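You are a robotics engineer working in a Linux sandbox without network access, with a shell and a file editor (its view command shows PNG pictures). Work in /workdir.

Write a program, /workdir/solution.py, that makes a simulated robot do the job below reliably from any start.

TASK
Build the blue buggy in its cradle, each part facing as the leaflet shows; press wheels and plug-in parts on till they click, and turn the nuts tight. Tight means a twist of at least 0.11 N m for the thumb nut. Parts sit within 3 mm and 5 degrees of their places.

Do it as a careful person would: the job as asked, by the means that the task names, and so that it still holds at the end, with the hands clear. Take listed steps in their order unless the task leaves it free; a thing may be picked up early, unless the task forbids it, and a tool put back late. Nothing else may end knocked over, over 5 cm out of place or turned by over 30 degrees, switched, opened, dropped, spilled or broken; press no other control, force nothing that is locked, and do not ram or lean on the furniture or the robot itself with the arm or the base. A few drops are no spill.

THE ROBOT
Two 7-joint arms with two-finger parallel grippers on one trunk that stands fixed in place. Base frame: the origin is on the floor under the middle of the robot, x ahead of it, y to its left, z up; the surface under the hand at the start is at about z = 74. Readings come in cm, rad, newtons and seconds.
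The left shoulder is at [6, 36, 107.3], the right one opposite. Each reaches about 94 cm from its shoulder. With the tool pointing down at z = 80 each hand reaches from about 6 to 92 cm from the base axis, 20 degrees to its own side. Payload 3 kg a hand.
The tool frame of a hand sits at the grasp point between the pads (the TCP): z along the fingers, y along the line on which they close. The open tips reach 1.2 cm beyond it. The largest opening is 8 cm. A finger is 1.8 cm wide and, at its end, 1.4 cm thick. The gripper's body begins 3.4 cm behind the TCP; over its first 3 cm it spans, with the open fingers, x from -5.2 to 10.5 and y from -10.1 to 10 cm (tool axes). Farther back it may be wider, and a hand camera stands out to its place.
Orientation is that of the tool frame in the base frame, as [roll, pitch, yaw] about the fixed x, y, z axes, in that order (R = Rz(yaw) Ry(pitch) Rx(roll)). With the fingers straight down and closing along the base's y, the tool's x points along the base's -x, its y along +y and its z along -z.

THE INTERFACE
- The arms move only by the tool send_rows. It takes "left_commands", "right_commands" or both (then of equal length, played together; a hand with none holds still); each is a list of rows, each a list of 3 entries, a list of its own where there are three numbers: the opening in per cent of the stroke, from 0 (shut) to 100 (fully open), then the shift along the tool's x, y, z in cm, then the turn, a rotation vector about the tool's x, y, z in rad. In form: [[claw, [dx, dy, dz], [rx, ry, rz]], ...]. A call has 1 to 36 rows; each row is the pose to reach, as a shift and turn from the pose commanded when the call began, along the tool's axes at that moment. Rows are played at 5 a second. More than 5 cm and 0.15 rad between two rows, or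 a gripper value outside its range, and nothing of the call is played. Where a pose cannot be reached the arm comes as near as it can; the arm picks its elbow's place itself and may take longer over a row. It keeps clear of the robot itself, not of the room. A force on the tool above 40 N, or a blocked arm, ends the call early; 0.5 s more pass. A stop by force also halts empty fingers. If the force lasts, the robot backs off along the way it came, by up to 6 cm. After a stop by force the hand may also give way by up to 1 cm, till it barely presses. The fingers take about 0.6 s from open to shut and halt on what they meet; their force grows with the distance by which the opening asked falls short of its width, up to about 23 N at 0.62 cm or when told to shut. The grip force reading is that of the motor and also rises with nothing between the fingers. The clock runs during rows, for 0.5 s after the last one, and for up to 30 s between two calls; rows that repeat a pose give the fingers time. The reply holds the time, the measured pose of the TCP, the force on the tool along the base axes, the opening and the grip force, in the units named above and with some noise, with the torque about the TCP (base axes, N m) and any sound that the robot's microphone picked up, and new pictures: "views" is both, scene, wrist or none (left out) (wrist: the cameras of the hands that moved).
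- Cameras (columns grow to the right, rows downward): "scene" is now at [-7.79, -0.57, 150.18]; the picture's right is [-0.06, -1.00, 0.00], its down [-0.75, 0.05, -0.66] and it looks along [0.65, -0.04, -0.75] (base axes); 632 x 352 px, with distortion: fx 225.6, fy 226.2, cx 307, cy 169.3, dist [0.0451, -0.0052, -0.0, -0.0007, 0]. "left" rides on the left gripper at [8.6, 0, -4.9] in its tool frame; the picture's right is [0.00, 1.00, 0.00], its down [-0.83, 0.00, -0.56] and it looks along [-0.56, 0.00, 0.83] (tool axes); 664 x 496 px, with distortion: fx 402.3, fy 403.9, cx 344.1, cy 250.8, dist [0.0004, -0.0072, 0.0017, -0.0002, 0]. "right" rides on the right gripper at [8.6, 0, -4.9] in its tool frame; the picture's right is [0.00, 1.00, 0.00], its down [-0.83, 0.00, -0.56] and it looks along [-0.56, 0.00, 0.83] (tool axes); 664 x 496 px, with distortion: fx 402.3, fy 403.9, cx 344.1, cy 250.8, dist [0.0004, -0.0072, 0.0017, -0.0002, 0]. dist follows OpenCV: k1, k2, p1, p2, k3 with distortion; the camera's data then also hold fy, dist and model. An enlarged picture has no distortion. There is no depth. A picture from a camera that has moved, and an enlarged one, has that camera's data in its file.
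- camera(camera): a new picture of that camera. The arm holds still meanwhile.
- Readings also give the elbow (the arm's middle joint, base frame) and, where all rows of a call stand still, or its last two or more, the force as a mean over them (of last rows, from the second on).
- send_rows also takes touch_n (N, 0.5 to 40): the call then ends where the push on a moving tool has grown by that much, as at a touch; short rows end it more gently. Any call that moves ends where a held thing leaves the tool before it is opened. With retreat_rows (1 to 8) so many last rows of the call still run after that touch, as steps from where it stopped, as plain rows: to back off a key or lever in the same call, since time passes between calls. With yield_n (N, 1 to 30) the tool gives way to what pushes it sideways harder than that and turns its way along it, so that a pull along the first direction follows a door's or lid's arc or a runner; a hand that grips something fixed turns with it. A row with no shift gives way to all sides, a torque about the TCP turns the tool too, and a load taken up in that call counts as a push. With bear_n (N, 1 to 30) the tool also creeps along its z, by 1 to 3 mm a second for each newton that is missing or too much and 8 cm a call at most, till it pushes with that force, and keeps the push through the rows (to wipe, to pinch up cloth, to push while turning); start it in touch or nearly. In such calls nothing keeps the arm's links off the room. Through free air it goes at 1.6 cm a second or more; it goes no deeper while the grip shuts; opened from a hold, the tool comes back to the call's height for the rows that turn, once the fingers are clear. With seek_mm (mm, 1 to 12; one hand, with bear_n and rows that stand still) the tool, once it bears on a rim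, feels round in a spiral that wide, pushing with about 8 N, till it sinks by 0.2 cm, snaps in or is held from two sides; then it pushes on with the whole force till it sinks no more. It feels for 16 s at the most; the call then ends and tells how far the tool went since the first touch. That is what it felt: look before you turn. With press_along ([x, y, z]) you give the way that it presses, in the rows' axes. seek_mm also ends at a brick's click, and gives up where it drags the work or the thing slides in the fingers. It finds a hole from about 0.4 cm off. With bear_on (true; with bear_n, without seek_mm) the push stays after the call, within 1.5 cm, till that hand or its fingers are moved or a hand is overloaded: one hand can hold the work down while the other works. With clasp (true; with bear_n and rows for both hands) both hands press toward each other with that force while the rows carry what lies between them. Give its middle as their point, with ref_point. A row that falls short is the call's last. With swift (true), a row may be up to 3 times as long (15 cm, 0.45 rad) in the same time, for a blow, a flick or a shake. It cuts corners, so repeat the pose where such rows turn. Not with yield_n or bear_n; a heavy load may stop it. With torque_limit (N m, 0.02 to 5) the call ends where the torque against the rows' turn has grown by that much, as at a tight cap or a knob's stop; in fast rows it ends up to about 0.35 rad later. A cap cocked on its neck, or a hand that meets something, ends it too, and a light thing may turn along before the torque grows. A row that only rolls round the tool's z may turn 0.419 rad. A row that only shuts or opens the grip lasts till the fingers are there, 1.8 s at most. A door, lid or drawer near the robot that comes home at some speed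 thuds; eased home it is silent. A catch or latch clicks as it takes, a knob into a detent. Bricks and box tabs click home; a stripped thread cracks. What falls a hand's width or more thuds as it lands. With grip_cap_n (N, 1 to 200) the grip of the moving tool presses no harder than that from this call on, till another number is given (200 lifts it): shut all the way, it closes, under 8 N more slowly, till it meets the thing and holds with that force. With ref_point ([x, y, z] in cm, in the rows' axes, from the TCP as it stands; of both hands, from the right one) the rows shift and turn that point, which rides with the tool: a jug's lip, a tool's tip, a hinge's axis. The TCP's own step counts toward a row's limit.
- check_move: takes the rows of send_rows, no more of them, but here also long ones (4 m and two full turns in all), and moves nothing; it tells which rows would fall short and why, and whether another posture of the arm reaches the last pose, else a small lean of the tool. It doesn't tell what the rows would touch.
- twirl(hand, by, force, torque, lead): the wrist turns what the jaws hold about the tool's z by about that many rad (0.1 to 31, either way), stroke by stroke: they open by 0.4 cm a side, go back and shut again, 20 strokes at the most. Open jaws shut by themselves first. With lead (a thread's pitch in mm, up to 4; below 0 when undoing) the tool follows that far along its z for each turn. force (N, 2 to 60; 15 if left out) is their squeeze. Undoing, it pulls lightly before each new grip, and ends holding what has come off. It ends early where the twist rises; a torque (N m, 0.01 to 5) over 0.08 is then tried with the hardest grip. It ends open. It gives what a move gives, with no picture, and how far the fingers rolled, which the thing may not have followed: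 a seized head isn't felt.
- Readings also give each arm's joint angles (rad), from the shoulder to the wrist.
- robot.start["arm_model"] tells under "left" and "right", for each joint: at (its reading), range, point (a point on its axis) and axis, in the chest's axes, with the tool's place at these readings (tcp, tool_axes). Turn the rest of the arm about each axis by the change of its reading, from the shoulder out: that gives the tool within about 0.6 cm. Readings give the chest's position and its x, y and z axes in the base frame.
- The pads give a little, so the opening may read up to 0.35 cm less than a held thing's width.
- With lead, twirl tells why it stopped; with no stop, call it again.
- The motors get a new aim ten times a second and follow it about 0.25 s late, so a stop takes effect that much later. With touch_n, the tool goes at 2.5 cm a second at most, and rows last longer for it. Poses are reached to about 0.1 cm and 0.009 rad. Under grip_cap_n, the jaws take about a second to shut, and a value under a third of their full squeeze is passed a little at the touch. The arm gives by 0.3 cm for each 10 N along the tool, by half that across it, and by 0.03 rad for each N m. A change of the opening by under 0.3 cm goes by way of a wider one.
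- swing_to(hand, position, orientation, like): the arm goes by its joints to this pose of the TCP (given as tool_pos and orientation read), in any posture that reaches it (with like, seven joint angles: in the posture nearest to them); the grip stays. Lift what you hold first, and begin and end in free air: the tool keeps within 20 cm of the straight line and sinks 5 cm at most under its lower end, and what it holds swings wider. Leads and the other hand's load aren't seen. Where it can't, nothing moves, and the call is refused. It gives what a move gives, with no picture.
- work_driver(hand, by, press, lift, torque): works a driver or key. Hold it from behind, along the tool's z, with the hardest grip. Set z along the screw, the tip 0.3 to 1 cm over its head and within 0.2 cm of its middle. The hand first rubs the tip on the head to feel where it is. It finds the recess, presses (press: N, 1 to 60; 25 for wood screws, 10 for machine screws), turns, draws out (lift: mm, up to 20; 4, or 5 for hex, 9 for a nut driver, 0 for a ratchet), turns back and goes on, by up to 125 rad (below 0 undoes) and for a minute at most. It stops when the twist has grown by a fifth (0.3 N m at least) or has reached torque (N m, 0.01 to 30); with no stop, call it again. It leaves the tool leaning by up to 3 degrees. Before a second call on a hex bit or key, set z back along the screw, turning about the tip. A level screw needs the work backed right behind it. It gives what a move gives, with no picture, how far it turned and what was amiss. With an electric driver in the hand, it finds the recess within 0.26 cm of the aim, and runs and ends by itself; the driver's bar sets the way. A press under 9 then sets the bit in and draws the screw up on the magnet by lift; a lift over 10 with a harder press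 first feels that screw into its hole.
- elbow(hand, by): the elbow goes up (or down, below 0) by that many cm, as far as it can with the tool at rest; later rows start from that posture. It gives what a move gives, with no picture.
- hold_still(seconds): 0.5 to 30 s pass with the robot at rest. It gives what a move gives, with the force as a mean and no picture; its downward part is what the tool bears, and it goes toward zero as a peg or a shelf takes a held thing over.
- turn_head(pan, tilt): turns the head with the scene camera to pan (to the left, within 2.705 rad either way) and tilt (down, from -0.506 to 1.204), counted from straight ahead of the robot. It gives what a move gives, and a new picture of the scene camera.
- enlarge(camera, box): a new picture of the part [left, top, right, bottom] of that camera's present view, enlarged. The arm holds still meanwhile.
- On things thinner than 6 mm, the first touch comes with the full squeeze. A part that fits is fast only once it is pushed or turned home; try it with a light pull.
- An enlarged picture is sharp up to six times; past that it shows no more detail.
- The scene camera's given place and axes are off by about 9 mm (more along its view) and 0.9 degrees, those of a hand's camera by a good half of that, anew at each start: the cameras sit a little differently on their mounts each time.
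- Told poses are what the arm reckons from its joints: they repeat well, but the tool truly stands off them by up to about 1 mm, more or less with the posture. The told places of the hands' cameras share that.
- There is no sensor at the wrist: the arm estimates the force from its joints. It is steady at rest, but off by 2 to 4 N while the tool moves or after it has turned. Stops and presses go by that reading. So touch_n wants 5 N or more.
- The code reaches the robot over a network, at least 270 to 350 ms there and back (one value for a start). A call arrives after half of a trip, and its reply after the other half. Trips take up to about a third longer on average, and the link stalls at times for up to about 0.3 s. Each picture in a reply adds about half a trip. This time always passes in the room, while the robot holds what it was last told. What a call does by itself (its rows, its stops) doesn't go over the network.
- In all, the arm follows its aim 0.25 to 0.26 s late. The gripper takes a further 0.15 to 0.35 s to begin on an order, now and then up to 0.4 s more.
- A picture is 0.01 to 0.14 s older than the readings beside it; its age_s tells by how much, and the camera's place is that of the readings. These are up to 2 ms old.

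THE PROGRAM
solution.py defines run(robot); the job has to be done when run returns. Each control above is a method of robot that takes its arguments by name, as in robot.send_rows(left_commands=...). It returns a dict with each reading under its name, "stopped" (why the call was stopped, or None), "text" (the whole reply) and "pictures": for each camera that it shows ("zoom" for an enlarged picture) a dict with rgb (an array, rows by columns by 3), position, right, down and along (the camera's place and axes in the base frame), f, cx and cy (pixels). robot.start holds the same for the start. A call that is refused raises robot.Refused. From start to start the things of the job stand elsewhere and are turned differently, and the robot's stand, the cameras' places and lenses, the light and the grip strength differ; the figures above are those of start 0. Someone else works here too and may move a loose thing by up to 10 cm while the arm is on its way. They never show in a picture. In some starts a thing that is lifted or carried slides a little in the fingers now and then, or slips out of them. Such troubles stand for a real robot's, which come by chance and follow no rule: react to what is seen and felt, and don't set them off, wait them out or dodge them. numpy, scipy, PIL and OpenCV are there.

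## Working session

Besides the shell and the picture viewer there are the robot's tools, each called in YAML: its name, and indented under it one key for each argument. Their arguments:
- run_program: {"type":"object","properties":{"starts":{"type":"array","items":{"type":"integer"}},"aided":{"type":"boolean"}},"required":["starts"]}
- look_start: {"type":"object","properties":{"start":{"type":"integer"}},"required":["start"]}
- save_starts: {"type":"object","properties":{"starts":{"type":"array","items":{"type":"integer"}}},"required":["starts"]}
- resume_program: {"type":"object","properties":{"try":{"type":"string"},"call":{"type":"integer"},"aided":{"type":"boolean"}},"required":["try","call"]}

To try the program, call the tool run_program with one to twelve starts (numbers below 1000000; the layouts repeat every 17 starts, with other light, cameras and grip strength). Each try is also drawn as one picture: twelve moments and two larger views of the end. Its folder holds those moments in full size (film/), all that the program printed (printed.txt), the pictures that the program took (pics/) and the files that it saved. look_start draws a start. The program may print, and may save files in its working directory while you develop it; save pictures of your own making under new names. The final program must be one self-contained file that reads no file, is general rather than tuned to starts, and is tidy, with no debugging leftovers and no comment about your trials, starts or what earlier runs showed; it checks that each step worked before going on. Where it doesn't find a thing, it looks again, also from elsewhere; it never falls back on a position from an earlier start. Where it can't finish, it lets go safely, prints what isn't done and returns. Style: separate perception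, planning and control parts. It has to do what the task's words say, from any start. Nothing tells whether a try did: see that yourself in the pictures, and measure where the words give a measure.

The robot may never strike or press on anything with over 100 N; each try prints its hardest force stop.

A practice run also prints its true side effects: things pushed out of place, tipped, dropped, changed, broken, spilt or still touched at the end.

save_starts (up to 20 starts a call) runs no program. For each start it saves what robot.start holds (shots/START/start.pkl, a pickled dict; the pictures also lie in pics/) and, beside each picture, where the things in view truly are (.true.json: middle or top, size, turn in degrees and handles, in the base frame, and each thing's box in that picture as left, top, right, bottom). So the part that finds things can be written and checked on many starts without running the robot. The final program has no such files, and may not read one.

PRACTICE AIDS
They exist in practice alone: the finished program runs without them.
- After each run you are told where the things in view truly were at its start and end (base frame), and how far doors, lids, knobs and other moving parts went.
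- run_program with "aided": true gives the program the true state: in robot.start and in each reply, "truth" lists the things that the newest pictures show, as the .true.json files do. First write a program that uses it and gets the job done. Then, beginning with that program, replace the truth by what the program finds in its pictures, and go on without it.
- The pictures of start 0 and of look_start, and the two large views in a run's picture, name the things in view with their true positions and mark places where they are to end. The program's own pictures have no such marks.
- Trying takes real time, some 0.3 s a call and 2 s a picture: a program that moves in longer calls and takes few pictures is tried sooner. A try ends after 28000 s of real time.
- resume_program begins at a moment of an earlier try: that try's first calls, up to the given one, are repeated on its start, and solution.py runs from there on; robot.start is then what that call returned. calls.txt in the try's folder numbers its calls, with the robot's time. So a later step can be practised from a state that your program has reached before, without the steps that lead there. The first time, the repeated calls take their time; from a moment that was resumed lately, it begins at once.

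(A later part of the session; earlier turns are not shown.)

run_program:
  starts: [118,121,124,112,113,116,110,111,115,114]
  aided: true

```text
start 118: the program ran to its end; ended at 1429 s after 510 calls; force stops 0; side effects: none; picture: runs/034_start118/film.png
truly, at the start (base frame, cm): drive motor middle [41.6, 19.4, 76.9], turned 5.0 degrees; drive motor middle [41.6, -7.4, 76.9], turned 175.0 degrees; buggy battery middle [34.2, 5.5, 77.4], turned -49.0 degrees; deck spacer middle [34.1, 28.9, 77.7], turned 140.0 degrees; deck spacer middle [45.7, 33.9, 77.7], turned -90.0 degrees; deck spacer middle [31.2, 36.8, 74.6], turned -134.0 degrees; deck spacer middle [32.0, 20.4, 75.9], turned -10.0 degrees; upper deck middle [55.0, -9.0, 77.4], turned -90.0 degrees; drive wheel middle [36.8, 44.1, 74.7], turned 40.0 degrees; drive wheel middle [31.5, -16.2, 75.5], turned -66.0 degrees; thumb nut middle [69.1, 36.5, 74.6], turned -20.0 degrees; thumb nut middle [55.7, 15.5, 76.4], turned 52.0 degrees; thumb nut middle [69.5, 41.3, 74.6], turned 126.0 degrees; thumb nut middle [61.9, 43.6, 74.6], turned -41.0 degrees; computer board middle [51.5, -29.3, 75.9], turned -83.0 degrees; driver board middle [59.1, 9.0, 76.9], turned -177.0 degrees
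truly, at the end (base frame, cm): drive motor middle [47.4, 10.2, 79.5], turned 81.0 degrees; buggy battery middle [48.0, 6.1, 80.0], turned -91.0 degrees; deck spacer middle [53.8, 9.6, 80.3], turned -66.0 degrees; deck spacer middle [42.2, 9.7, 80.3], turned -68.0 degrees; deck spacer middle [53.8, 2.4, 80.3], turned -10.0 degrees; upper deck middle [48.0, 6.1, 82.2], turned -91.0 degrees; drive wheel middle [45.3, 11.7, 79.5], turned 179.0 degrees; drive wheel middle [45.2, 0.5, 79.5], turned 0.0 degrees; thumb nut middle [53.8, 2.4, 83.2], turned -98.0 degrees; thumb nut middle [42.2, 9.7, 83.2], turned 114.0 degrees; thumb nut middle [53.8, 9.6, 83.2], turned 49.0 degrees; thumb nut middle [42.2, 2.5, 83.2], turned -171.0 degrees; computer board middle [49.0, 6.0, 84.1], turned -91.0 degrees; driver board middle [48.6, 6.0, 85.7], turned -90.0 degrees; range finder middle [42.0, 6.2, 84.0], turned -91.0 degrees; light bar middle [47.9, 1.9, 83.4], turned -91.0 degrees
Setback: the strip does not lie as it did.
The buggy is built.

start 121: the program ran to its end; ended at 1535 s after 547 calls; force stops 0; side effects: none; picture: runs/034_start121/film.png
truly, at the start (base frame, cm): drive motor middle [36.6, 19.4, 76.9], turned 5.0 degrees; drive motor middle [36.6, -7.3, 76.9], turned 175.0 degrees; buggy battery middle [65.3, 35.1, 75.6], turned 116.0 degrees; deck spacer middle [52.4, 33.8, 77.7], turned -56.0 degrees; deck spacer middle [38.2, 23.3, 77.7], turned -70.0 degrees; deck spacer middle [53.1, 13.4, 77.7], turned 69.0 degrees; deck spacer middle [39.0, 26.5, 77.7], turned 101.0 degrees; upper deck middle [50.0, -9.0, 77.4], turned -90.0 degrees; drive wheel middle [30.7, 12.7, 76.5], turned 106.0 degrees; drive wheel middle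 [30.7, 0.8, 76.5], turned -144.0 degrees; thumb nut middle [32.5, 25.6, 76.4], turned -137.0 degrees; thumb nut middle [35.9, 42.5, 74.6], turned 141.0 degrees; thumb nut middle [56.0, 43.9, 74.6], turned -43.0 degrees; thumb nut middle [24.9, 30.3, 74.6], turned -66.0 degrees; computer board middle [50.4, -19.8, 76.8], turned 16.0 degrees; driver board middle [55.1, -29.7, 75.6], turned -174.0 degrees
truly, at the end (base frame, cm): deck spacer middle [48.7, 2.4, 80.3], turned -106.0 degrees; deck spacer middle [37.2, 9.7, 80.3], turned -52.0 degrees; deck spacer middle [37.2, 2.5, 80.3], turned 145.0 degrees; upper deck middle [42.9, 6.1, 82.2], turned -91.0 degrees; drive wheel middle [40.1, 0.5, 79.5], turned 179.0 degrees; drive wheel middle [40.2, 11.7, 79.5], turned 179.0 degrees; thumb nut middle [48.7, 2.4, 83.2], turned -106.0 degrees; thumb nut middle [37.1, 2.6, 83.2], turned -17.0 degrees; thumb nut middle [48.8, 9.6, 83.2], turned -138.0 degrees; thumb nut middle [37.2, 9.8, 83.2], turned 85.0 degrees; computer board middle [43.9, 6.0, 84.1], turned -91.0 degrees; driver board middle [43.5, 6.0, 85.7], turned -91.0 degrees; range finder middle [37.0, 6.1, 84.0], turned -91.0 degrees; light bar middle [43.0, 10.3, 83.4], turned -91.0 degrees; light bar middle [42.8, 1.9, 83.4], turned 89.0 degrees
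Setback: the nut does not lie as it did.
Setback: something popped loose.
The buggy is built.

start 124: the program ran to its end; ended at 1371 s after 518 calls; force stops 0; side effects: none; picture: runs/034_start124/film.png
truly, at the start (base frame, cm): drive motor middle [36.6, 19.4, 76.9], turned 5.0 degrees; drive motor middle [36.6, -7.3, 76.9], turned 175.0 degrees; buggy battery middle [47.2, 17.6, 77.4], turned 25.0 degrees; deck spacer middle [31.6, 6.0, 77.7], turned 165.0 degrees; deck spacer middle [48.6, 25.7, 77.7], turned 148.0 degrees; deck spacer middle [50.4, 38.7, 77.7], turned 82.0 degrees; deck spacer middle [56.8, 13.6, 77.7], turned 6.0 degrees; upper deck middle [51.2, -7.4, 77.4], turned 94.0 degrees; drive wheel middle [33.2, 42.2, 75.3], turned -179.0 degrees; drive wheel middle [29.2, -23.7, 76.5], turned -174.0 degrees; thumb nut middle [29.3, 29.6, 76.4], turned -1.0 degrees; thumb nut middle [41.1, 34.4, 76.4], turned 160.0 degrees; thumb nut middle [47.1, 46.8, 74.6], turned 148.0 degrees; thumb nut middle [26.4, 11.7, 74.6], turned 157.0 degrees; computer board middle [42.6, -23.2, 76.8], turned 10.0 degrees; driver board middle [56.3, 7.5, 76.9], turned 130.0 degrees
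truly, at the end (base frame, cm): drive motor middle [42.3, 10.2, 79.5], turned 81.0 degrees; deck spacer middle [48.7, 9.7, 80.3], turned -149.0 degrees; deck spacer middle [37.1, 9.7, 80.3], turned 126.0 degrees; deck spacer middle [37.1, 2.5, 80.3], turned 87.0 degrees; deck spacer middle [48.6, 2.5, 80.3], turned 25.0 degrees; upper deck middle [42.9, 6.1, 82.2], turned -90.0 degrees; drive wheel middle [40.1, 0.5, 79.5], turned 180.0 degrees; drive wheel middle [40.2, 11.7, 79.5], turned 179.0 degrees; thumb nut middle [37.1, 9.7, 83.2], turned -28.0 degrees; thumb nut middle [37.1, 2.5, 83.2], turned 114.0 degrees; thumb nut middle [48.7, 9.6, 83.2], turned 65.0 degrees; thumb nut middle [48.7, 2.4, 83.2], turned 158.0 degrees; computer board middle [43.9, 6.1, 84.1], turned -90.0 degrees; driver board middle [43.5, 6.1, 85.7], turned -90.0 degrees; range finder middle [37.0, 6.1, 84.0], turned -91.0 degrees; light bar middle [42.9, 1.9, 83.4], turned 90.0 degrees
Setback: the wheel does not lie as it did.
Setback: something popped loose.
Setback: the strip does not lie as it did.
Setback: the strip does not lie as it did.
The buggy is built.

start 112: the program ran to its end; ended at 1261 s after 473 calls; force stops 0; side effects: none; picture: runs/034_start112/film.png
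truly, at the start (base frame, cm): drive motor middle [46.6, 24.4, 76.9], turned 5.0 degrees; drive motor middle [46.6, -2.4, 76.9], turned 175.0 degrees; buggy battery middle [58.1, 49.4, 75.2], turned 114.0 degrees; deck spacer middle [36.4, 19.4, 75.9], turned -169.0 degrees; deck spacer middle [36.1, 30.9, 74.6], turned 95.0 degrees; deck spacer middle [46.1, 37.4, 77.7], turned -14.0 degrees; deck spacer middle [56.4, 32.1, 77.7], turned -161.0 degrees; upper deck middle [64.8, -10.7, 77.4], turned 177.0 degrees; drive wheel middle [61.3, 25.1, 76.5], turned 94.0 degrees; drive wheel middle [36.8, 4.3, 75.5], turned 162.0 degrees; thumb nut middle [65.6, 15.6, 76.4], turned 48.0 degrees; thumb nut middle [48.6, 42.2, 76.4], turned 113.0 degrees; thumb nut middle [64.4, 48.6, 74.6], turned -111.0 degrees; thumb nut middle [39.7, 38.9, 76.4], turned -152.0 degrees; computer board middle [66.3, 6.2, 76.8], turned 103.0 degrees; driver board middle [59.4, -26.3, 75.1], turned -49.0 degrees
truly, at the end (base frame, cm): drive motor middle [52.2, 6.9, 79.5], turned 97.0 degrees; deck spacer middle [58.7, 7.3, 80.3], turned -54.0 degrees; upper deck middle [52.9, 11.0, 82.2], turned -91.0 degrees; drive wheel middle [50.0, 5.5, 79.5], turned 179.0 degrees; drive wheel middle [50.4, 16.7, 79.5], turned 178.0 degrees; thumb nut middle [58.7, 7.3, 83.2], turned 110.0 degrees; thumb nut middle [47.1, 7.6, 83.2], turned 25.0 degrees; thumb nut middle [58.9, 14.5, 83.2], turned 129.0 degrees; thumb nut middle [47.3, 14.8, 83.2], turned 114.0 degrees; computer board middle [53.9, 11.0, 84.1], turned -91.0 degrees; driver board middle [53.5, 11.0, 85.7], turned -92.0 degrees; range finder middle [47.0, 11.1, 84.0], turned -91.0 degrees; light bar middle [53.0, 15.2, 83.4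], turned 89.0 degrees; light bar middle [52.8, 6.8, 83.4], turned 89.0 degrees
The buggy is built.

start 113: the program ran to its end; ended at 1331 s after 503 calls; force stops 0; side effects: none; picture: runs/034_start113/film.png
truly, at the start (base frame, cm): drive motor middle [36.6, 14.4, 76.9], turned 5.0 degrees; drive motor middle [36.6, -12.3, 76.9], turned 175.0 degrees; buggy battery middle [57.2, 31.5, 77.4], turned 38.0 degrees; deck spacer middle [63.1, 39.2, 75.9], turned 174.0 degrees; deck spacer middle [57.6, -4.5, 77.7], turned -136.0 degrees; deck spacer middle [57.3, 11.6, 77.7], turned 3.0 degrees; deck spacer middle [54.0, 19.1, 77.7], turned 127.0 degrees; upper deck middle [50.0, -14.0, 77.4], turned -90.0 degrees; drive wheel middle [30.1, 4.3, 76.5], turned 84.0 degrees; drive wheel middle [27.0, -16.7, 75.6], turned 43.0 degrees; thumb nut middle [29.3, 25.1, 76.4], turned -79.0 degrees; thumb nut middle [48.3, 29.2, 76.4], turned -168.0 degrees; thumb nut middle [63.7, 33.3, 74.6], turned -156.0 degrees; thumb nut middle [54.9, 39.9, 74.6], turned -7.0 degrees; computer board middle [36.1, -36.6, 75.0], turned 7.0 degrees; driver board middle [32.0, -3.5, 76.9], turned 179.0 degrees
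truly, at the end (base frame, cm): deck spacer middle [48.8, 4.5, 80.3], turned -179.0 degrees; deck spacer middle [48.7, -2.7, 80.3], turned 104.0 degrees; upper deck middle [43.0, 1.0, 82.2], turned -91.0 degrees; drive wheel middle [40.1, -4.6, 79.5], turned 179.0 degrees; drive wheel middle [40.3, 6.6, 79.5], turned 179.0 degrees; thumb nut middle [37.2, 4.7, 83.2], turned 33.0 degrees; thumb nut middle [48.8, 4.5, 83.2], turned 118.0 degrees; thumb nut middle [48.7, -2.7, 83.2], turned 117.0 degrees; thumb nut middle [37.1, -2.5, 83.2], turned -95.0 degrees; computer board middle [44.0, 1.0, 84.1], turned -91.0 degrees; driver board middle [43.6, 1.0, 85.7], turned -91.0 degrees; range finder middle [37.0, 1.1, 84.0], turned -91.0 degrees; light bar middle [42.9, -3.2, 83.4], turned -91.0 degrees; light bar middle [43.0, 5.2, 83.4], turned 89.0 degrees
Setback: the nut slipped in the fingers.
Setback: the left arm has no free way.
Setback: the strip slipped in the fingers.
The buggy is built.

start 116: the program ran to its end; ended at 1289 s after 461 calls; force stops 0; side effects: none; picture: runs/034_start116/film.png
truly, at the start (base frame, cm): drive motor middle [36.6, 19.4, 76.9], turned 5.0 degrees; drive motor middle [36.6, -7.4, 76.9], turned 175.0 degrees; buggy battery middle [29.8, 5.9, 77.4], turned 1.0 degrees; deck spacer middle [44.8, 14.3, 77.7], turned -97.0 degrees; deck spacer middle [52.7, -2.2, 77.7], turned -81.0 degrees; deck spacer middle [50.4, 28.6, 77.7], turned 21.0 degrees; deck spacer middle [27.3, 33.5, 75.9], turned 92.0 degrees; upper deck middle [50.0, -9.0, 77.4], turned -90.0 degrees; drive wheel middle [49.7, 43.4, 74.7], turned 159.0 degrees; drive wheel middle [26.9, -22.3, 75.6], turned 116.0 degrees;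 thumb nut middle [54.4, 11.2, 76.4], turned 128.0 degrees; thumb nut middle [33.1, 14.4, 76.4], turned 126.0 degrees; thumb nut middle [34.1, 29.7, 76.4], turned 28.0 degrees; thumb nut middle [35.4, 39.9, 76.4], turned 48.0 degrees; computer board middle [58.6, -23.7, 76.8], turned -135.0 degrees; driver board middle [42.1, -30.6, 75.3], turned 167.0 degrees
truly, at the end (base frame, cm): drive motor middle [42.4, 10.3, 79.5], turned 80.0 degrees; deck spacer middle [48.9, 9.6, 80.3], turned -137.0 degrees; deck spacer middle [48.7, 2.4, 80.3], turned -94.0 degrees; deck spacer middle [37.3, 9.8, 80.3], turned 20.0 degrees; upper deck middle [43.0, 6.1, 82.2], turned -91.0 degrees; drive wheel middle [40.4, 11.8, 79.5], turned -2.0 degrees; drive wheel middle [40.1, 0.6, 79.5], turned 179.0 degrees; thumb nut middle [37.1, 2.6, 83.2], turned 158.0 degrees; thumb nut middle [48.7, 2.4, 83.2], turned 134.0 degrees; thumb nut middle [48.9, 9.6, 83.2], turned -43.0 degrees; thumb nut middle [37.3, 9.8, 83.2], turned -66.0 degrees; computer board middle [44.0, 6.1, 84.1], turned -91.0 degrees; driver board middle [43.6, 6.1, 85.7], turned -91.0 degrees; range finder middle [37.1, 6.2, 84.0], turned -91.0 degrees; light bar middle [43.0, 1.9, 83.4], turned 89.0 degrees; light bar middle [43.1, 10.3, 83.4], turned -91.0 degrees
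Setback: something popped loose.
The buggy is built.

start 110: the program ran to its end; ended at 1339 s after 493 calls; force stops 0; side effects: none; picture: runs/034_start110/film.png
truly, at the start (base frame, cm): drive motor middle [41.6, 9.4, 76.9], turned 5.0 degrees; drive motor middle [41.6, -17.4, 76.9], turned 175.0 degrees; buggy battery middle [37.2, -12.3, 77.4], turned 93.0 degrees; deck spacer middle [32.2, 29.0, 75.9], turned -49.0 degrees; deck spacer middle [50.0, 27.9, 77.7], turned 26.0 degrees; deck spacer middle [69.1, 24.1, 75.9], turned 127.0 degrees; deck spacer middle [57.3, 12.2, 77.7], turned 107.0 degrees; upper deck middle [55.0, -19.0, 77.4], turned -90.0 degrees; drive wheel middle [39.2, 32.1, 75.3], turned 122.0 degrees; drive wheel middle [35.2, -1.7, 76.5], turned 147.0 degrees; thumb nut middle [52.5, 33.3, 74.6], turned -31.0 degrees; thumb nut middle [62.2, -1.2, 76.4], turned -174.0 degrees; thumb nut middle [31.6, 6.7, 74.9], turned 90.0 degrees; thumb nut middle [31.5, 14.8, 74.9], turned -96.0 degrees; computer board middle [40.9, -24.5, 76.8], turned 125.0 degrees; driver board middle [41.7, -42.5, 75.1], turned 45.0 degrees
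truly, at the end (base frame, cm): drive motor middle [47.2, -8.0, 79.5], turned 98.0 degrees; deck spacer middle [42.1, -7.4, 80.3], turned 178.0 degrees; deck spacer middle [53.7, -7.6, 80.3], turned 93.0 degrees; upper deck middle [48.0, -4.0, 82.2], turned -91.0 degrees; drive wheel middle [45.3, 1.7, 79.5], turned 178.0 degrees; drive wheel middle [45.1, -9.5, 79.5], turned -2.0 degrees; thumb nut middle [53.7, -7.7, 83.2], turned -69.0 degrees; thumb nut middle [42.3, -0.2, 83.2], turned 19.0 degrees; thumb nut middle [42.1, -7.4, 83.2], turned 21.0 degrees; thumb nut middle [53.9, -0.5, 83.2], turned -88.0 degrees; computer board middle [49.0, -4.0, 84.1], turned -91.0 degrees; driver board middle [48.6, -4.0, 85.7], turned -91.0 degrees; range finder middle [42.0, -3.8, 84.0], turned -93.0 degrees; light bar middle [48.0, 0.2, 83.4], turned -91.0 degrees; light bar middle [47.9, -8.2, 83.4], turned -91.0 degrees
The buggy is built.

start 111: the program ran to its end; ended at 1476 s after 545 calls; force stops 0; side effects: none; picture: runs/034_start111/film.png
truly, at the start (base frame, cm): drive motor middle [51.6, 24.3, 76.9], turned 5.0 degrees; drive motor middle [51.6, -2.4, 76.9], turned 175.0 degrees; buggy battery middle [59.8, 37.1, 77.4], turned -50.0 degrees; deck spacer middle [48.8, 15.6, 77.7], turned 148.0 degrees; deck spacer middle [62.3, 47.0, 74.6], turned 180.0 degrees; deck spacer middle [49.5, 28.0, 77.7], turned 111.0 degrees; deck spacer middle [64.8, 29.0, 77.7], turned -42.0 degrees; upper deck middle [64.8, -9.3, 77.4], turned -26.0 degrees; drive wheel middle [57.0, 48.4, 74.7], turned -83.0 degrees; drive wheel middle [45.4, -13.2, 76.5], turned -148.0 degrees; thumb nut middle [80.2, 35.9, 74.6], turned 131.0 degrees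; thumb nut middle [49.2, 33.2, 76.4], turned -145.0 degrees; thumb nut middle [65.9, 44.4, 76.4], turned -109.0 degrees; thumb nut middle [69.0, 8.5, 76.4], turned 34.0 degrees; computer board middle [58.0, -28.0, 75.0], turned 152.0 degrees; driver board middle [44.2, 2.0, 76.9], turned -27.0 degrees
truly, at the end (base frame, cm): drive motor middle [57.4, 15.2, 79.5], turned 80.0 degrees; deck spacer middle [52.2, 14.7, 80.3], turned -37.0 degrees; deck spacer middle [63.8, 7.4, 80.3], turned 92.0 degrees; deck spacer middle [63.8, 14.6, 80.3], turned -20.0 degrees; upper deck middle [58.0, 11.0, 82.2], turned -90.0 degrees; drive wheel middle [55.1, 5.5, 79.5], turned 180.0 degrees; drive wheel middle [55.3, 16.7, 79.5], turned -1.0 degrees; thumb nut middle [52.2, 14.7, 83.2], turned 131.0 degrees; thumb nut middle [63.8, 7.4, 83.2], turned 142.0 degrees; thumb nut middle [63.8, 14.6, 83.2], turned 173.0 degrees; thumb nut middle [52.2, 7.5, 83.2], turned 82.0 degrees; computer board middle [59.0, 11.0, 84.1], turned -90.0 degrees; driver board middle [58.6, 11.0, 85.7], turned -91.0 degrees; range finder middle [52.0, 11.1, 84.0], turned -90.0 degrees; light bar middle [58.0, 15.2, 83.4], turned -91.0 degrees; light bar middle [57.9, 6.8, 83.4], turned -91.0 degrees
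Setback: the wheel does not lie as it did.
Setback: the nut does not lie as it did.
The buggy is built.

start 115: the program ran to its end; ended at 1271 s after 475 calls; force stops 0; side effects: none; picture: runs/034_start115/film.png
truly, at the start (base frame, cm): drive motor middle [36.6, 4.4, 76.9], turned 5.0 degrees; drive motor middle [36.6, -22.3, 76.9], turned 175.0 degrees; buggy battery middle [36.5, 27.8, 76.8], turned 1.0 degrees; deck spacer middle [54.5, 22.8, 77.7], turned 77.0 degrees; deck spacer middle [39.7, 9.6, 77.7], turned 162.0 degrees; deck spacer middle [39.4, 16.0, 77.7], turned 12.0 degrees; deck spacer middle [54.0, -13.5, 77.7], turned 167.0 degrees; upper deck middle [42.5, -33.8, 77.4], turned 149.0 degrees; drive wheel middle [59.8, 23.5, 76.5], turned 87.0 degrees; drive wheel middle [28.2, -35.6, 76.5], turned -2.0 degrees; thumb nut middle [45.6, 28.2, 74.6], turned 64.0 degrees; thumb nut middle [26.1, 18.9, 74.6], turned -95.0 degrees; thumb nut middle [26.2, 5.8, 74.6], turned 160.0 degrees; thumb nut middle [26.1, -5.7, 74.6], turned -92.0 degrees; computer board middle [42.0, -47.2, 75.0], turned -90.0 degrees; driver board middle [60.1, -36.9, 76.9], turned -128.0 degrees
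truly, at the end (base frame, cm): drive motor middle [42.2, -13.1, 79.5], turned 98.0 degrees; deck spacer middle [48.7, -12.7, 80.3], turned 86.0 degrees; deck spacer middle [37.1, -12.5, 80.3], turned 102.0 degrees; upper deck middle [42.9, -9.0, 82.2], turned -91.0 degrees; drive wheel middle [40.3, -3.3, 79.5], turned -1.0 degrees; drive wheel middle [40.1, -14.5, 79.5], turned -1.0 degrees; thumb nut middle [37.2, -5.3, 83.2], turned 14.0 degrees; thumb nut middle [37.1, -12.5, 83.2], turned 149.0 degrees; thumb nut middle [48.7, -12.7, 83.2], turned 141.0 degrees; thumb nut middle [48.8, -5.5, 83.2], turned -175.0 degrees; computer board middle [43.9, -9.0, 84.1], turned -91.0 degrees; driver board middle [43.5, -9.0, 85.7], turned -91.0 degrees; range finder middle [37.0, -8.9, 84.0], turned -91.0 degrees; light bar middle [43.0, -4.8, 83.4], turned -91.0 degrees; light bar middle [42.9, -13.2, 83.4], turned 89.0 degrees
Setback: something popped loose.
The buggy is built.

start 114: the program ran to its end; ended at 1185 s after 445 calls; force stops 0; side effects: none; picture: runs/034_start114/film.png
truly, at the start (base frame, cm): drive motor middle [46.6, 9.4, 76.9], turned 5.0 degrees; drive motor middle [46.6, -17.3, 76.9], turned 175.0 degrees; buggy battery middle [70.4, 35.0, 75.6], turned -165.0 degrees; deck spacer middle [38.6, 23.3, 77.7], turned -162.0 degrees; deck spacer middle [36.0, 8.1, 75.9], turned 147.0 degrees; deck spacer middle [38.6, 13.8, 77.7], turned -76.0 degrees; deck spacer middle [64.6, -9.2, 77.7], turned 18.0 degrees; upper deck middle [60.0, -19.0, 77.4], turned -90.0 degrees; drive wheel middle [46.4, 34.3, 74.7], turned -40.0 degrees; drive wheel middle [65.6, -39.8, 75.4], turned -108.0 degrees; thumb nut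 middle [51.7, 27.7, 76.4], turned -65.0 degrees; thumb nut middle [59.2, 33.7, 74.6], turned -64.0 degrees; thumb nut middle [40.5, -1.6, 76.4], turned -15.0 degrees; thumb nut middle [66.0, -5.8, 76.4], turned 100.0 degrees; computer board middle [40.7, -39.4, 76.3], turned -42.0 degrees; driver board middle [60.1, -28.7, 76.9], turned -70.0 degrees
truly, at the end (base frame, cm): drive motor middle [52.4, 0.3, 79.5], turned 80.0 degrees; drive motor middle [52.2, -7.9, 79.5], turned 97.0 degrees; deck spacer middle [47.1, -7.2, 80.3], turned -105.0 degrees; deck spacer middle [47.3, -0.1, 80.3], turned 128.0 degrees; deck spacer middle [58.7, -7.5, 80.3], turned -86.0 degrees; deck spacer middle [58.8, -0.3, 80.3], turned -21.0 degrees; upper deck middle [53.0, -3.8, 82.2], turned -91.0 degrees; drive wheel middle [50.4, 1.8, 79.5], turned 178.0 degrees; drive wheel middle [50.1, -9.3, 79.5], turned 179.0 degrees; thumb nut middle [47.1, -7.3, 83.2], turned -134.0 degrees; thumb nut middle [58.9, -0.4, 83.2], turned -99.0 degrees; thumb nut middle [58.7, -7.6, 83.2], turned -68.0 degrees; thumb nut middle [47.3, -0.1, 83.2], turned -167.0 degrees; computer board middle [54.0, -3.8, 84.1], turned -91.0 degrees; driver board middle [53.6, -3.8, 85.7], turned -92.0 degrees; range finder middle [47.1, -3.6, 84.0], turned -92.0 degrees
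Setback: something popped loose.
Setback: the sensor does not lie as it did.
The buggy is built.
```

```bash
cd /workdir && wc -l src/*.py && python dev/lg.py 34 | cut -c1-220 | head -120
```

```text
dev/build.sh [final] builds solution.py (dev adds dev/trailer.py: log.txt + rec.pkl per run; touch /workdir/STOP aborts runs). dev/t22.py THRESH layouts = planner-only test.
TODO: battery label band at z=+0.3 (both sides) when upright -> up/down check not yet in code
Context 4: dev/ed.py rep(file_letter, old|(from,to), new); dev/rec.py RUN START a b prints calls. Run 017: pipeline works up to nuts; FRONT nuts: open fingertips must stay >0.7 above deck (sensor socket 0.6 high) or the buggy is swung out.
dev/lg.py RUN [starts] = compact logs; lib.py: R=rec(run,start); b=state(R,n) (Builder at call n); view(b,R,n); truth(R,n,kind); dev/opts.py = dev switches (skip nuts)
Context 5: makeshift_grips/eased/hindrances added; dev/t40 (why no plan), t41 (survey crops), t42 (plan one part): args layout,kind,x,y
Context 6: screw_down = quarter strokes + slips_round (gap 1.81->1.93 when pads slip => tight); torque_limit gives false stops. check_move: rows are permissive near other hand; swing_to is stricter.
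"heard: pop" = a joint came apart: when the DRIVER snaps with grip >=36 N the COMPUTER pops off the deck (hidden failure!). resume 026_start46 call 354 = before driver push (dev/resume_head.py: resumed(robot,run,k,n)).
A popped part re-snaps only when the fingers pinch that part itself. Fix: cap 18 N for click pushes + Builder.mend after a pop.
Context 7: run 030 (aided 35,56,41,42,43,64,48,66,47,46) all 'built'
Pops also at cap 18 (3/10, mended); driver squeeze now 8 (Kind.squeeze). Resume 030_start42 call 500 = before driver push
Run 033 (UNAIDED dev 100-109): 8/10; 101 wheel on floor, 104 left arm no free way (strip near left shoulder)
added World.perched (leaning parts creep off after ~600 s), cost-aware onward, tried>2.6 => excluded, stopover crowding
   260 src/a_geometry.py
   186 src/b_kit.py
   465 src/c_perception.py
   213 src/cc_world.py
    80 src/d_kinematics.py
   438 src/e_planning.py
   587 src/f_control.py
  2229 total
== 110 L8
215 507s SEEK [0.34 -0.11 -0.5 ] [0.4 0.6 -0.2]
237 621s PLAN nut [31.4 14.7 74.8] [-90 0 85] q1.00 | l lean45 w2.0 c2.8 | l lean23 w2.0 c1.8 SPOT 13s
254 672s examine nut [51. 13.1 76.4] [0 0 47] q1.05 err[-0.11 -0.06 -0.05] 2 moved 0.49 0.38
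287 804s PLAN nut [31.5 6.7 74.9] [-18 90 162] q1.03 | r lean0 w2.0 c0.2 | r lean0 w2.0 c0.2 SPOT 18s
306 857s PLAN nut [50.7 12.9 76.7] [-178 -90 28] q1.02 | l lean45 w2.0 c1.4 | l lean23 w2.0 c1.8 SPOT 4s
324 904s examine nut [51. 12.8 76.3] [0 0 -139] q1.10 err[-0. -0.08 -0.05] 2 moved 0.37 0.39
409 1152s SEEK [-0.03 -0.01 -0.46] [-0.4 -0.1 -0.1] heard: snap
431 1199s PLAN sensor [61.3 -41.1 74.7] [-140 -90 -120] q1.08 | r lean22 w4.4 c1.5 | l lean45 w1.5 c1.7 [-5.7 0. ] HANDOVER 3s
460 1269s examine strip [62.9 24.2 76.5] [0 0 -94] q1.01 2 moved 0.42 0.06
493 1338s END real 2202s cpu 178s
== 111 L9
81 171s examine spacer [62.4 47. 74.5] [179 -90 -89] q0.99 err[0.12 -0.04 -0.06] 2 moved 0.38 0.03
130 266s PLAN driver [44.2 1.9 76.9] [0 0 63] q0.87 | r lean0 w1.6 c0.0 | r lean0 w1.6 c0.0 SPOT 23s
143 313s PLAN wheel [57.2 48.3 74.6] [-180 0 28] q1.02 | l lean0 w5.8 c1.3 | l lean0 w5.8 c0.9 SPOT 22s
147 343s confirm False wheel [57.1 48.4 74.7] [0 0 -53] q1.02 err[0.05 -0.04 0.02] [-0.12 0.06 -1.27] [-175.2 38.5 0.1] q [0.58 1.04]
147 343s TROUBLE the wheel does not lie as it did
155 359s PLAN wheel [57.1 48.4 74.7] [0 0 -53] q0.00 | l lean1 w5.8 c0.3 | l lean0 w5.8 c0.1 SPOT 18s
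195 463s SEEK [-0.21 -0.02 -1.22] [0.2 0.1 -0.3]
235 612s confirm False nut [65.7 46. 74.4] [0 0 -143] q0.96 err[3.22 5.57 -1.97] [-0.37 1.73 -1.61] [-0.8 -1.1 85.6] q [0.16 0.41]
235 612s TROUBLE the nut does not lie as it did
243 629s forgot nut [65.7 46. 74.4] [0 0 -143] q0.00 err[3.22 5.57 -1.97]
276 765s PLAN nut [80.2 35.6 74.4] [0 0 9] q0.79 | l lean11 w2.0 c0.8 | l lean11 w2.0 c0.4 SPOT 8s
279 777s confirm True nut [80.5 35.8 74.4] [0 0 9] q0.79 err[0.35 -0.15 -0.16] [0.31 0.12 0.02] [-0. -0. 0.] q [0.95 0.95]
286 789s held [0.21 -0.07 -0.22] [-0.2 -0.1 0. ] q [0.9 0.97] err [0.22 -0.1 0.09]
294 803s examine nut [56.4 -9.5 76.4] [0 0 -57] q0.98 err[0.09 -0.13 -0.01] 2 moved 0.34 0.00
327 937s PLAN nut [69.1 8.4 76.3] [0 0 61] q0.84 | l lean22 w2.0 c0.7 | l lean23 w2.0 c0.9 SPOT 3s
545 1476s END real 2501s cpu 264s
== 112 L10
30 50s PLAN wheel [36.7 4.3 75.5] [13 23 -149] q1.00 | r lean26 w5.8 c0.9 | r lean0 w5.8 c0.2 SPOT 3s
78 173s PLAN battery [58.1 49.4 75.1] [90 0 -171] q1.05 | l lean22 w3.3 c0.5 | r lean11 w2.4 c0.4 [0. 0.] HANDOVER 2s
87 194s held [-0.05 -0.01 0.4 ] [-0. -0.1 0. ] q [0.43 0.68] err [-0.1 -0.4 -0.11]
142 316s SEEK [0.23 -0.1 -3.27] [0.1 0.4 -0.1]
162 350s PLAN spacer [36. 30.9 74.5] [-90 0 95] q1.01 | r lean22 w1.2 c3.0 | r lean68 w1.2 c2.5 [-5.8 -3.6] 7s
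179 391s seated spacer [-0.05 -0.07 0.48] [-0.1 -0.7 -0.2] q0.93
407 1113s PLAN sensor [41. -26.6 74.8] [178 90 104] q1.02 | r lean23 w4.4 c1.9 | r lean68 w4.4 c2.9 SPOT 2s
455 1220s seated strip [-0.01 -0.03 -0.06] [2.1 0.2 0.1] q0.59
473 1261s END real 2253s cpu 155s
== 113 L11
30 50s PLAN wheel [26.9 -16.8 75.6] [20 -20 -49] q0.98 | l lean5 w5.8 c1.6 | l lean22 w5.8 c0.7 SPOT 5s
130 265s confirm True spacer [63.2 39.2 75.7] [0 0 -48] q0.77 err[0.08 0.01 -0.17] [-0. -0.03 0.01] [0. 0. 0.] q [0.52 0.59]
135 275s held [0.08 0.04 -0.23] [0.4 0.9 -0. ] q [0.72 0.78] err [-0.1 0.01 -0. ]
139 290s SEEK [-0.01 0.17 -5.02] [-0.1 -0.5 0.2]
168 339s buggy 0.00 [-0.09 0.01 0.09] [0.1 0. -0.5] True
170 342s buggy 0.00 [-0.09 0.01 0.09] [0.1 0. -0.5] True
273 759s PLAN nut [29.2 25.1 76.3] [0 0 68] q0.94 | l lean0 w2.0 c3.7 | l lean0 w2.0 c0.3 [-5.8 3.6] 1s
279 773s send_rows stopped in row 6 (left hand): the held thing left the tool F [-0.3, 0.3, -1.8]
279 773s TROUBLE the nut slipped in the fingers
289 796s PLAN nut [28.9 25.2 76.3] [0 0 -156] q0.99 | l lean0 w2.0 c3.7 | l lean0 w2.0 c0.3 [-5.8 3.6] 1s
291 804s TROUBLE the left arm has no free way
298 817s forgot driver [31.9 -3.6 76.9] [0 0 -91] q0.92 err[-2.37 6.44 -0.04]
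298 817s stock: missing ['driver'] chassis [42.94 1.17 78.38]
357 1021s PLAN wheel [30. 4.3 76.4] [0 0 -118] q1.07 | l lean0 w5.8 c1.1 | l lean0 w5.8 c0.0 SPOT 7s
471 1260s seated strip [0. -0.01 -0.06] [1.6 -0. 0.2] q0.47
503 1331s END real 2233s cpu 157s
== 114 L12
356 1002s send_rows stopped in row 17 (right hand): TOUCH heard: snap, pop F [0.6, 0.1, 3.5]
371 1028s confirm False sensor [68.9 -30.9 77.8] [-94 -34 41] q0.97 [0.6 -1.9 2.34] [-50.5 -80.3 -29.3] q [-0.1 0.12]
371 1028s TROUBLE the sensor does not lie as it did
378 1042s forgot sensor [68.9 -30.9 77.8] [-94 -34 41] q0.00
411 1112s PLAN strip [39. 3.3 76.5] [0 0 -13] q0.92 | l lean0 w1.2 c0.1 | l lean0 w1.2 c0.0 SPOT 3s
445 1185s END real 2054s cpu 127s
== 115 L13
260 743s PLAN nut [26. 18.9 74.4] [0 0 -138] q0.87 | l lean23 w2.0 c1.2 | l lean23 w2.0 c0.6 SPOT 3s
330 960s PLAN wheel [28.2 -35.7 76.3] [0 0 -147] q0.95 | l lean34 w5.8 c3.6 | l lean58 w5.8 c2.6 [-2.81 -4.9 ] 2s
336 976s TROUBLE swing_to was refused: it found no way there; nothing moved
341 985s held [0.04 -0. 0.07] [-0.1 -3.5 0.1] q [0.69 0.84] err [-0.08 -0.02 -0.02]
376 1060s send_rows stopped in row 16 (right hand): TOUCH heard: snap, pop F [1.0, -0.7, 1.1]
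393 1090s PLAN sensor [50.8 -48.1 74.7] [177 90 94] q0.89 | r lean0 w4.4 c1.3 | r lean0 w4.4 c0.7 SPOT 8s
410 1135s PLAN sensor [51.4 -25.7 76.5] [-173 90 -165] q0.95 | r lean34 w4.4 c2.5 | r lean56 w4.4 c2.8 SPOT 2s
474 1271s END real 2241s cpu 154s
== 116 L14
30 49s PLAN wheel [26.9 -22.2 75.6] [6 28 -167] q0.89 | l lean16 w5.8 c1.7 | l lean45 w5.8 c1.2 SPOT 6s
278 795s PLAN nut [35.3 39.9 76.4] [0 0 -150] q0.99 | l lean0 w2.0 c3.5 | l lean0 w2.0 c0.4 [-5.8 3.6] 0s
343 1008s buggy 0.86 [0.13 0.35 0.03] [-0.1 -0.1 -1.7] True
345 1012s buggy 0.82 [0.12 0.35 0.04] [-0.2 -0.1 -1.8] True
371 1066s PLAN driver [42.1 -30.5 75.3] [-36 0 -103] q0.72 | l lean0 w1.6 c1.9 | l lean36 w1.6 c1.5 SPOT 31s
403 1166s send_rows None heard: pop F [0.5, 0.7, 0.7]
461 1289s END real 2263s cpu 180s
== 118 L16
30 49s PLAN wheel [31.5 -16.3 75.4] [16 19 -139] q0.95 | l lean4 w5.8 c1.1 | l lean23 w5.8 c0.7 SPOT 4s
146 300s PLAN spacer [31.2 36.7 74.5] [90 0 -134] q0.96 | l lean30 w1.2 c2.4 | l lean30 w1.2 c1.5 SPOT 54s
401 1140s SEEK [0. 0.01 -0.01] [-0.2 -0.1 -0.1] heard: snap
427 1194s confirm True strip [52. 46.5 74.7] [0 0 71] q0.77 [0.07 -0.08 0.01] [-0. -0.1 1. ] q [0.52 0.62]
440 1222s PLAN strip [66.5 30.2 74.5] [-90 0 -93] q1.03 | l lean22 w5.6 c2.9 | l lean1 w5.6 c1.6 SPOT 17s
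450 1260s held [0.03 -0.02 -0.13] [0. 3.1 -0. ] q [0.94 1.04]
458 1275s PLAN strip [54.3 22.6 76.3] [90 0 -92] q0.97 | l lean22 w5.6 c2.2 | r lean0 w1.2 c0.0 SPOT HANDOVER 14s
461 1295s confirm False strip [57.2 22.5 76.3] [-90 0 83] q0.97 [2.87 -0.15 0.01] [179.4 -14.8 0.1] q [0.06 0.48]
461 1295s TROUBLE the strip does not lie as it did
469 1315s forgot strip [57.2 22.5 76.3] [-90 0 83] q0.00
473 1325s PLAN strip [59.3 21.3 76.2] [-90 0 83] q0.96 | l lean0 w5.6 c0.6 | l lean0 w5.6 c0.5 SPOT 33s
490 1387s PLAN strip [54.2 22.7 76.3] [90 0 -157] q1.02 | l lean45 w5.6 c2.6 | l lean45 w5.6 c3.0 [0. 4.2] 1s
496 1401s TROUBLE swing_to was refused: it found no way there; nothing moved
501 1411s held [-0.02 -0.01 0.01] [0.1 -3.2 0.3] q [0.89 0.95]
509 1429s END real 2433s cpu 273s
== 121 L2
205 503s confirm False nut [32.3 25.6 76.5] [0 0 17] q0.95 err[-4.29 7.33 0.08] [0. 0. 0.] [0. 0. 0.] q [0.28 0.29]
205 503s TROUBLE the nut does not lie as it did
212 518s forgot nut [32.3 25.6 76.5] [0 0 17] q0.00 err[-4.29 7.33 0.08]
224 550s SEEK [0.25 0.16 -0.41] [-0.7 0.1 0.1]
246 666s PLAN nut [35.6 42.5 74.6] [0 0 -150] q0.92 | l lean0 w2.0 c3.3 | l lean0 w2.0 c0.3 [-5.8 -3.6] 1s
255 687s held [0.27 0.03 -0.11] [0.4 0. -0. ] q [0.89 0.97] err [-0.07 0.03 0.05]
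280 810s PLAN nut [24.8 30.4 74.7] [-180 0 -55] q1.02 | r lean30 w2.0 c2.3 | r lean30 w2.0 c0.8 SPOT 242s
300 881s PLAN nut [45.8 -11. 76.4] [-180 0 -23] q0.95 | l lean0 w2.0 c0.6 | r lean0 w2.0 c0.5 [-5.8 3.6] HANDOVER 4s
320 932s held [-0.13 0.02 -0.23] [0. -0.1 0. ] q [1.01 1.01] err [0. -0.01 0.06]
364 1102s PLAN wheel [30.6 0.7 76.5] [0 0 -116] q0.97 | l lean11 w5.8 c0.6 | l lean11 w5.8 c0.3 SPOT 6s
430 1249s send_rows None heard: pop F [0.8, 0.1, 1.0]
441 1271s seated computer [-0. -0. -0.04] [0.5 0.6 0.2] q0.60
464 1321s examine strip [27.7 42. 74.6] [-90 0 60] q0.97 2 moved 1.87 1.46
467 1330s confirm True strip [46.3 39.6 76.6] [0 0 -128] q0.81 [0.23 -0.13 -0.01] [-0. -0.1 0.2] q [0.42 0.79]
479 1355s seated strip [-0.03 -0.06 -0.11] [1.4 0.1 0. ] q0.46
547 1535s END real 2687s cpu 436s
== 124 L5
30 50s PLAN sensor [26.2 -2.1 76.1] [-50 0 88] q0.88 | r lean29 w1.5 c1.2 | r lean11 w1.5 c0.9 SPOT 1s
151 316s PLAN deck [51.2 -7.5 77.2] [0 0 -176] q0.92 | r lean0 w3.8 c0.6 | r lean0 w3.8 c1.4 SPOT 1s
287 786s PLAN nut [29.2 29.7 76.3] [0 0 146] q0.94 | l lean34 w2.0 c1.4 | l lean34 w2.0 c1.0 SPOT 5s
349 983s confirm False wheel [34.6 41.7 76.6] [-60 36 -151] q0.90 err[-6.8 -4.63 1.92] [1.24 0.12 1.85] [78.9 -23.8 78.5] q [-0.08 0.2 ]
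349 983s TROUBLE the wheel does not lie as it did
357 1000s forgot wheel [34.6 41.7 76.6] [-60 36 -151] q0.00 err[-6.8 -4.63 1.92]
417 1149s send_rows None heard: snap, pop F [2.4, -2.5, 9.1]
```

```bash
cd /workdir && grep -n -i "pop" runs/034_start*/log.txt | cut -c1-260; cat runs/034_start*/printed.txt | cut -c1-200 | head -60
```

```text
runs/034_start114/log.txt:178:356 1002s send_rows stopped in row 17 (right hand): TOUCH heard: snap, pop F [0.6, 0.1, 3.5]
runs/034_start115/log.txt:188:376 1060s send_rows stopped in row 16 (right hand): TOUCH heard: snap, pop F [1.0, -0.7, 1.1]
runs/034_start116/log.txt:194:403 1166s send_rows None heard: pop F [0.5, 0.7, 0.7]
runs/034_start121/log.txt:204:430 1249s send_rows None heard: pop F [0.8, 0.1, 1.0]
runs/034_start124/log.txt:199:417 1149s send_rows None heard: snap, pop F [2.4, -2.5, 9.1]
The buggy is built.
Setback: the wheel does not lie as it did.
Setback: the nut does not lie as it did.
The buggy is built.
The buggy is built.
Setback: the nut slipped in the fingers.
Setback: the left arm has no free way.
Setback: the strip slipped in the fingers.
The buggy is built.
Setback: something popped loose.
Setback: the sensor does not lie as it did.
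The buggy is built.
Setback: something popped loose.
The buggy is built.
Setback: something popped loose.
The buggy is built.
Setback: the strip does not lie as it did.
The buggy is built.
Setback: the nut does not lie as it did.
Setback: something popped loose.
The buggy is built.
Setback: the wheel does not lie as it did.
Setback: something popped loose.
Setback: the strip does not lie as it did.
Setback: the strip does not lie as it did.
The buggy is built.
```

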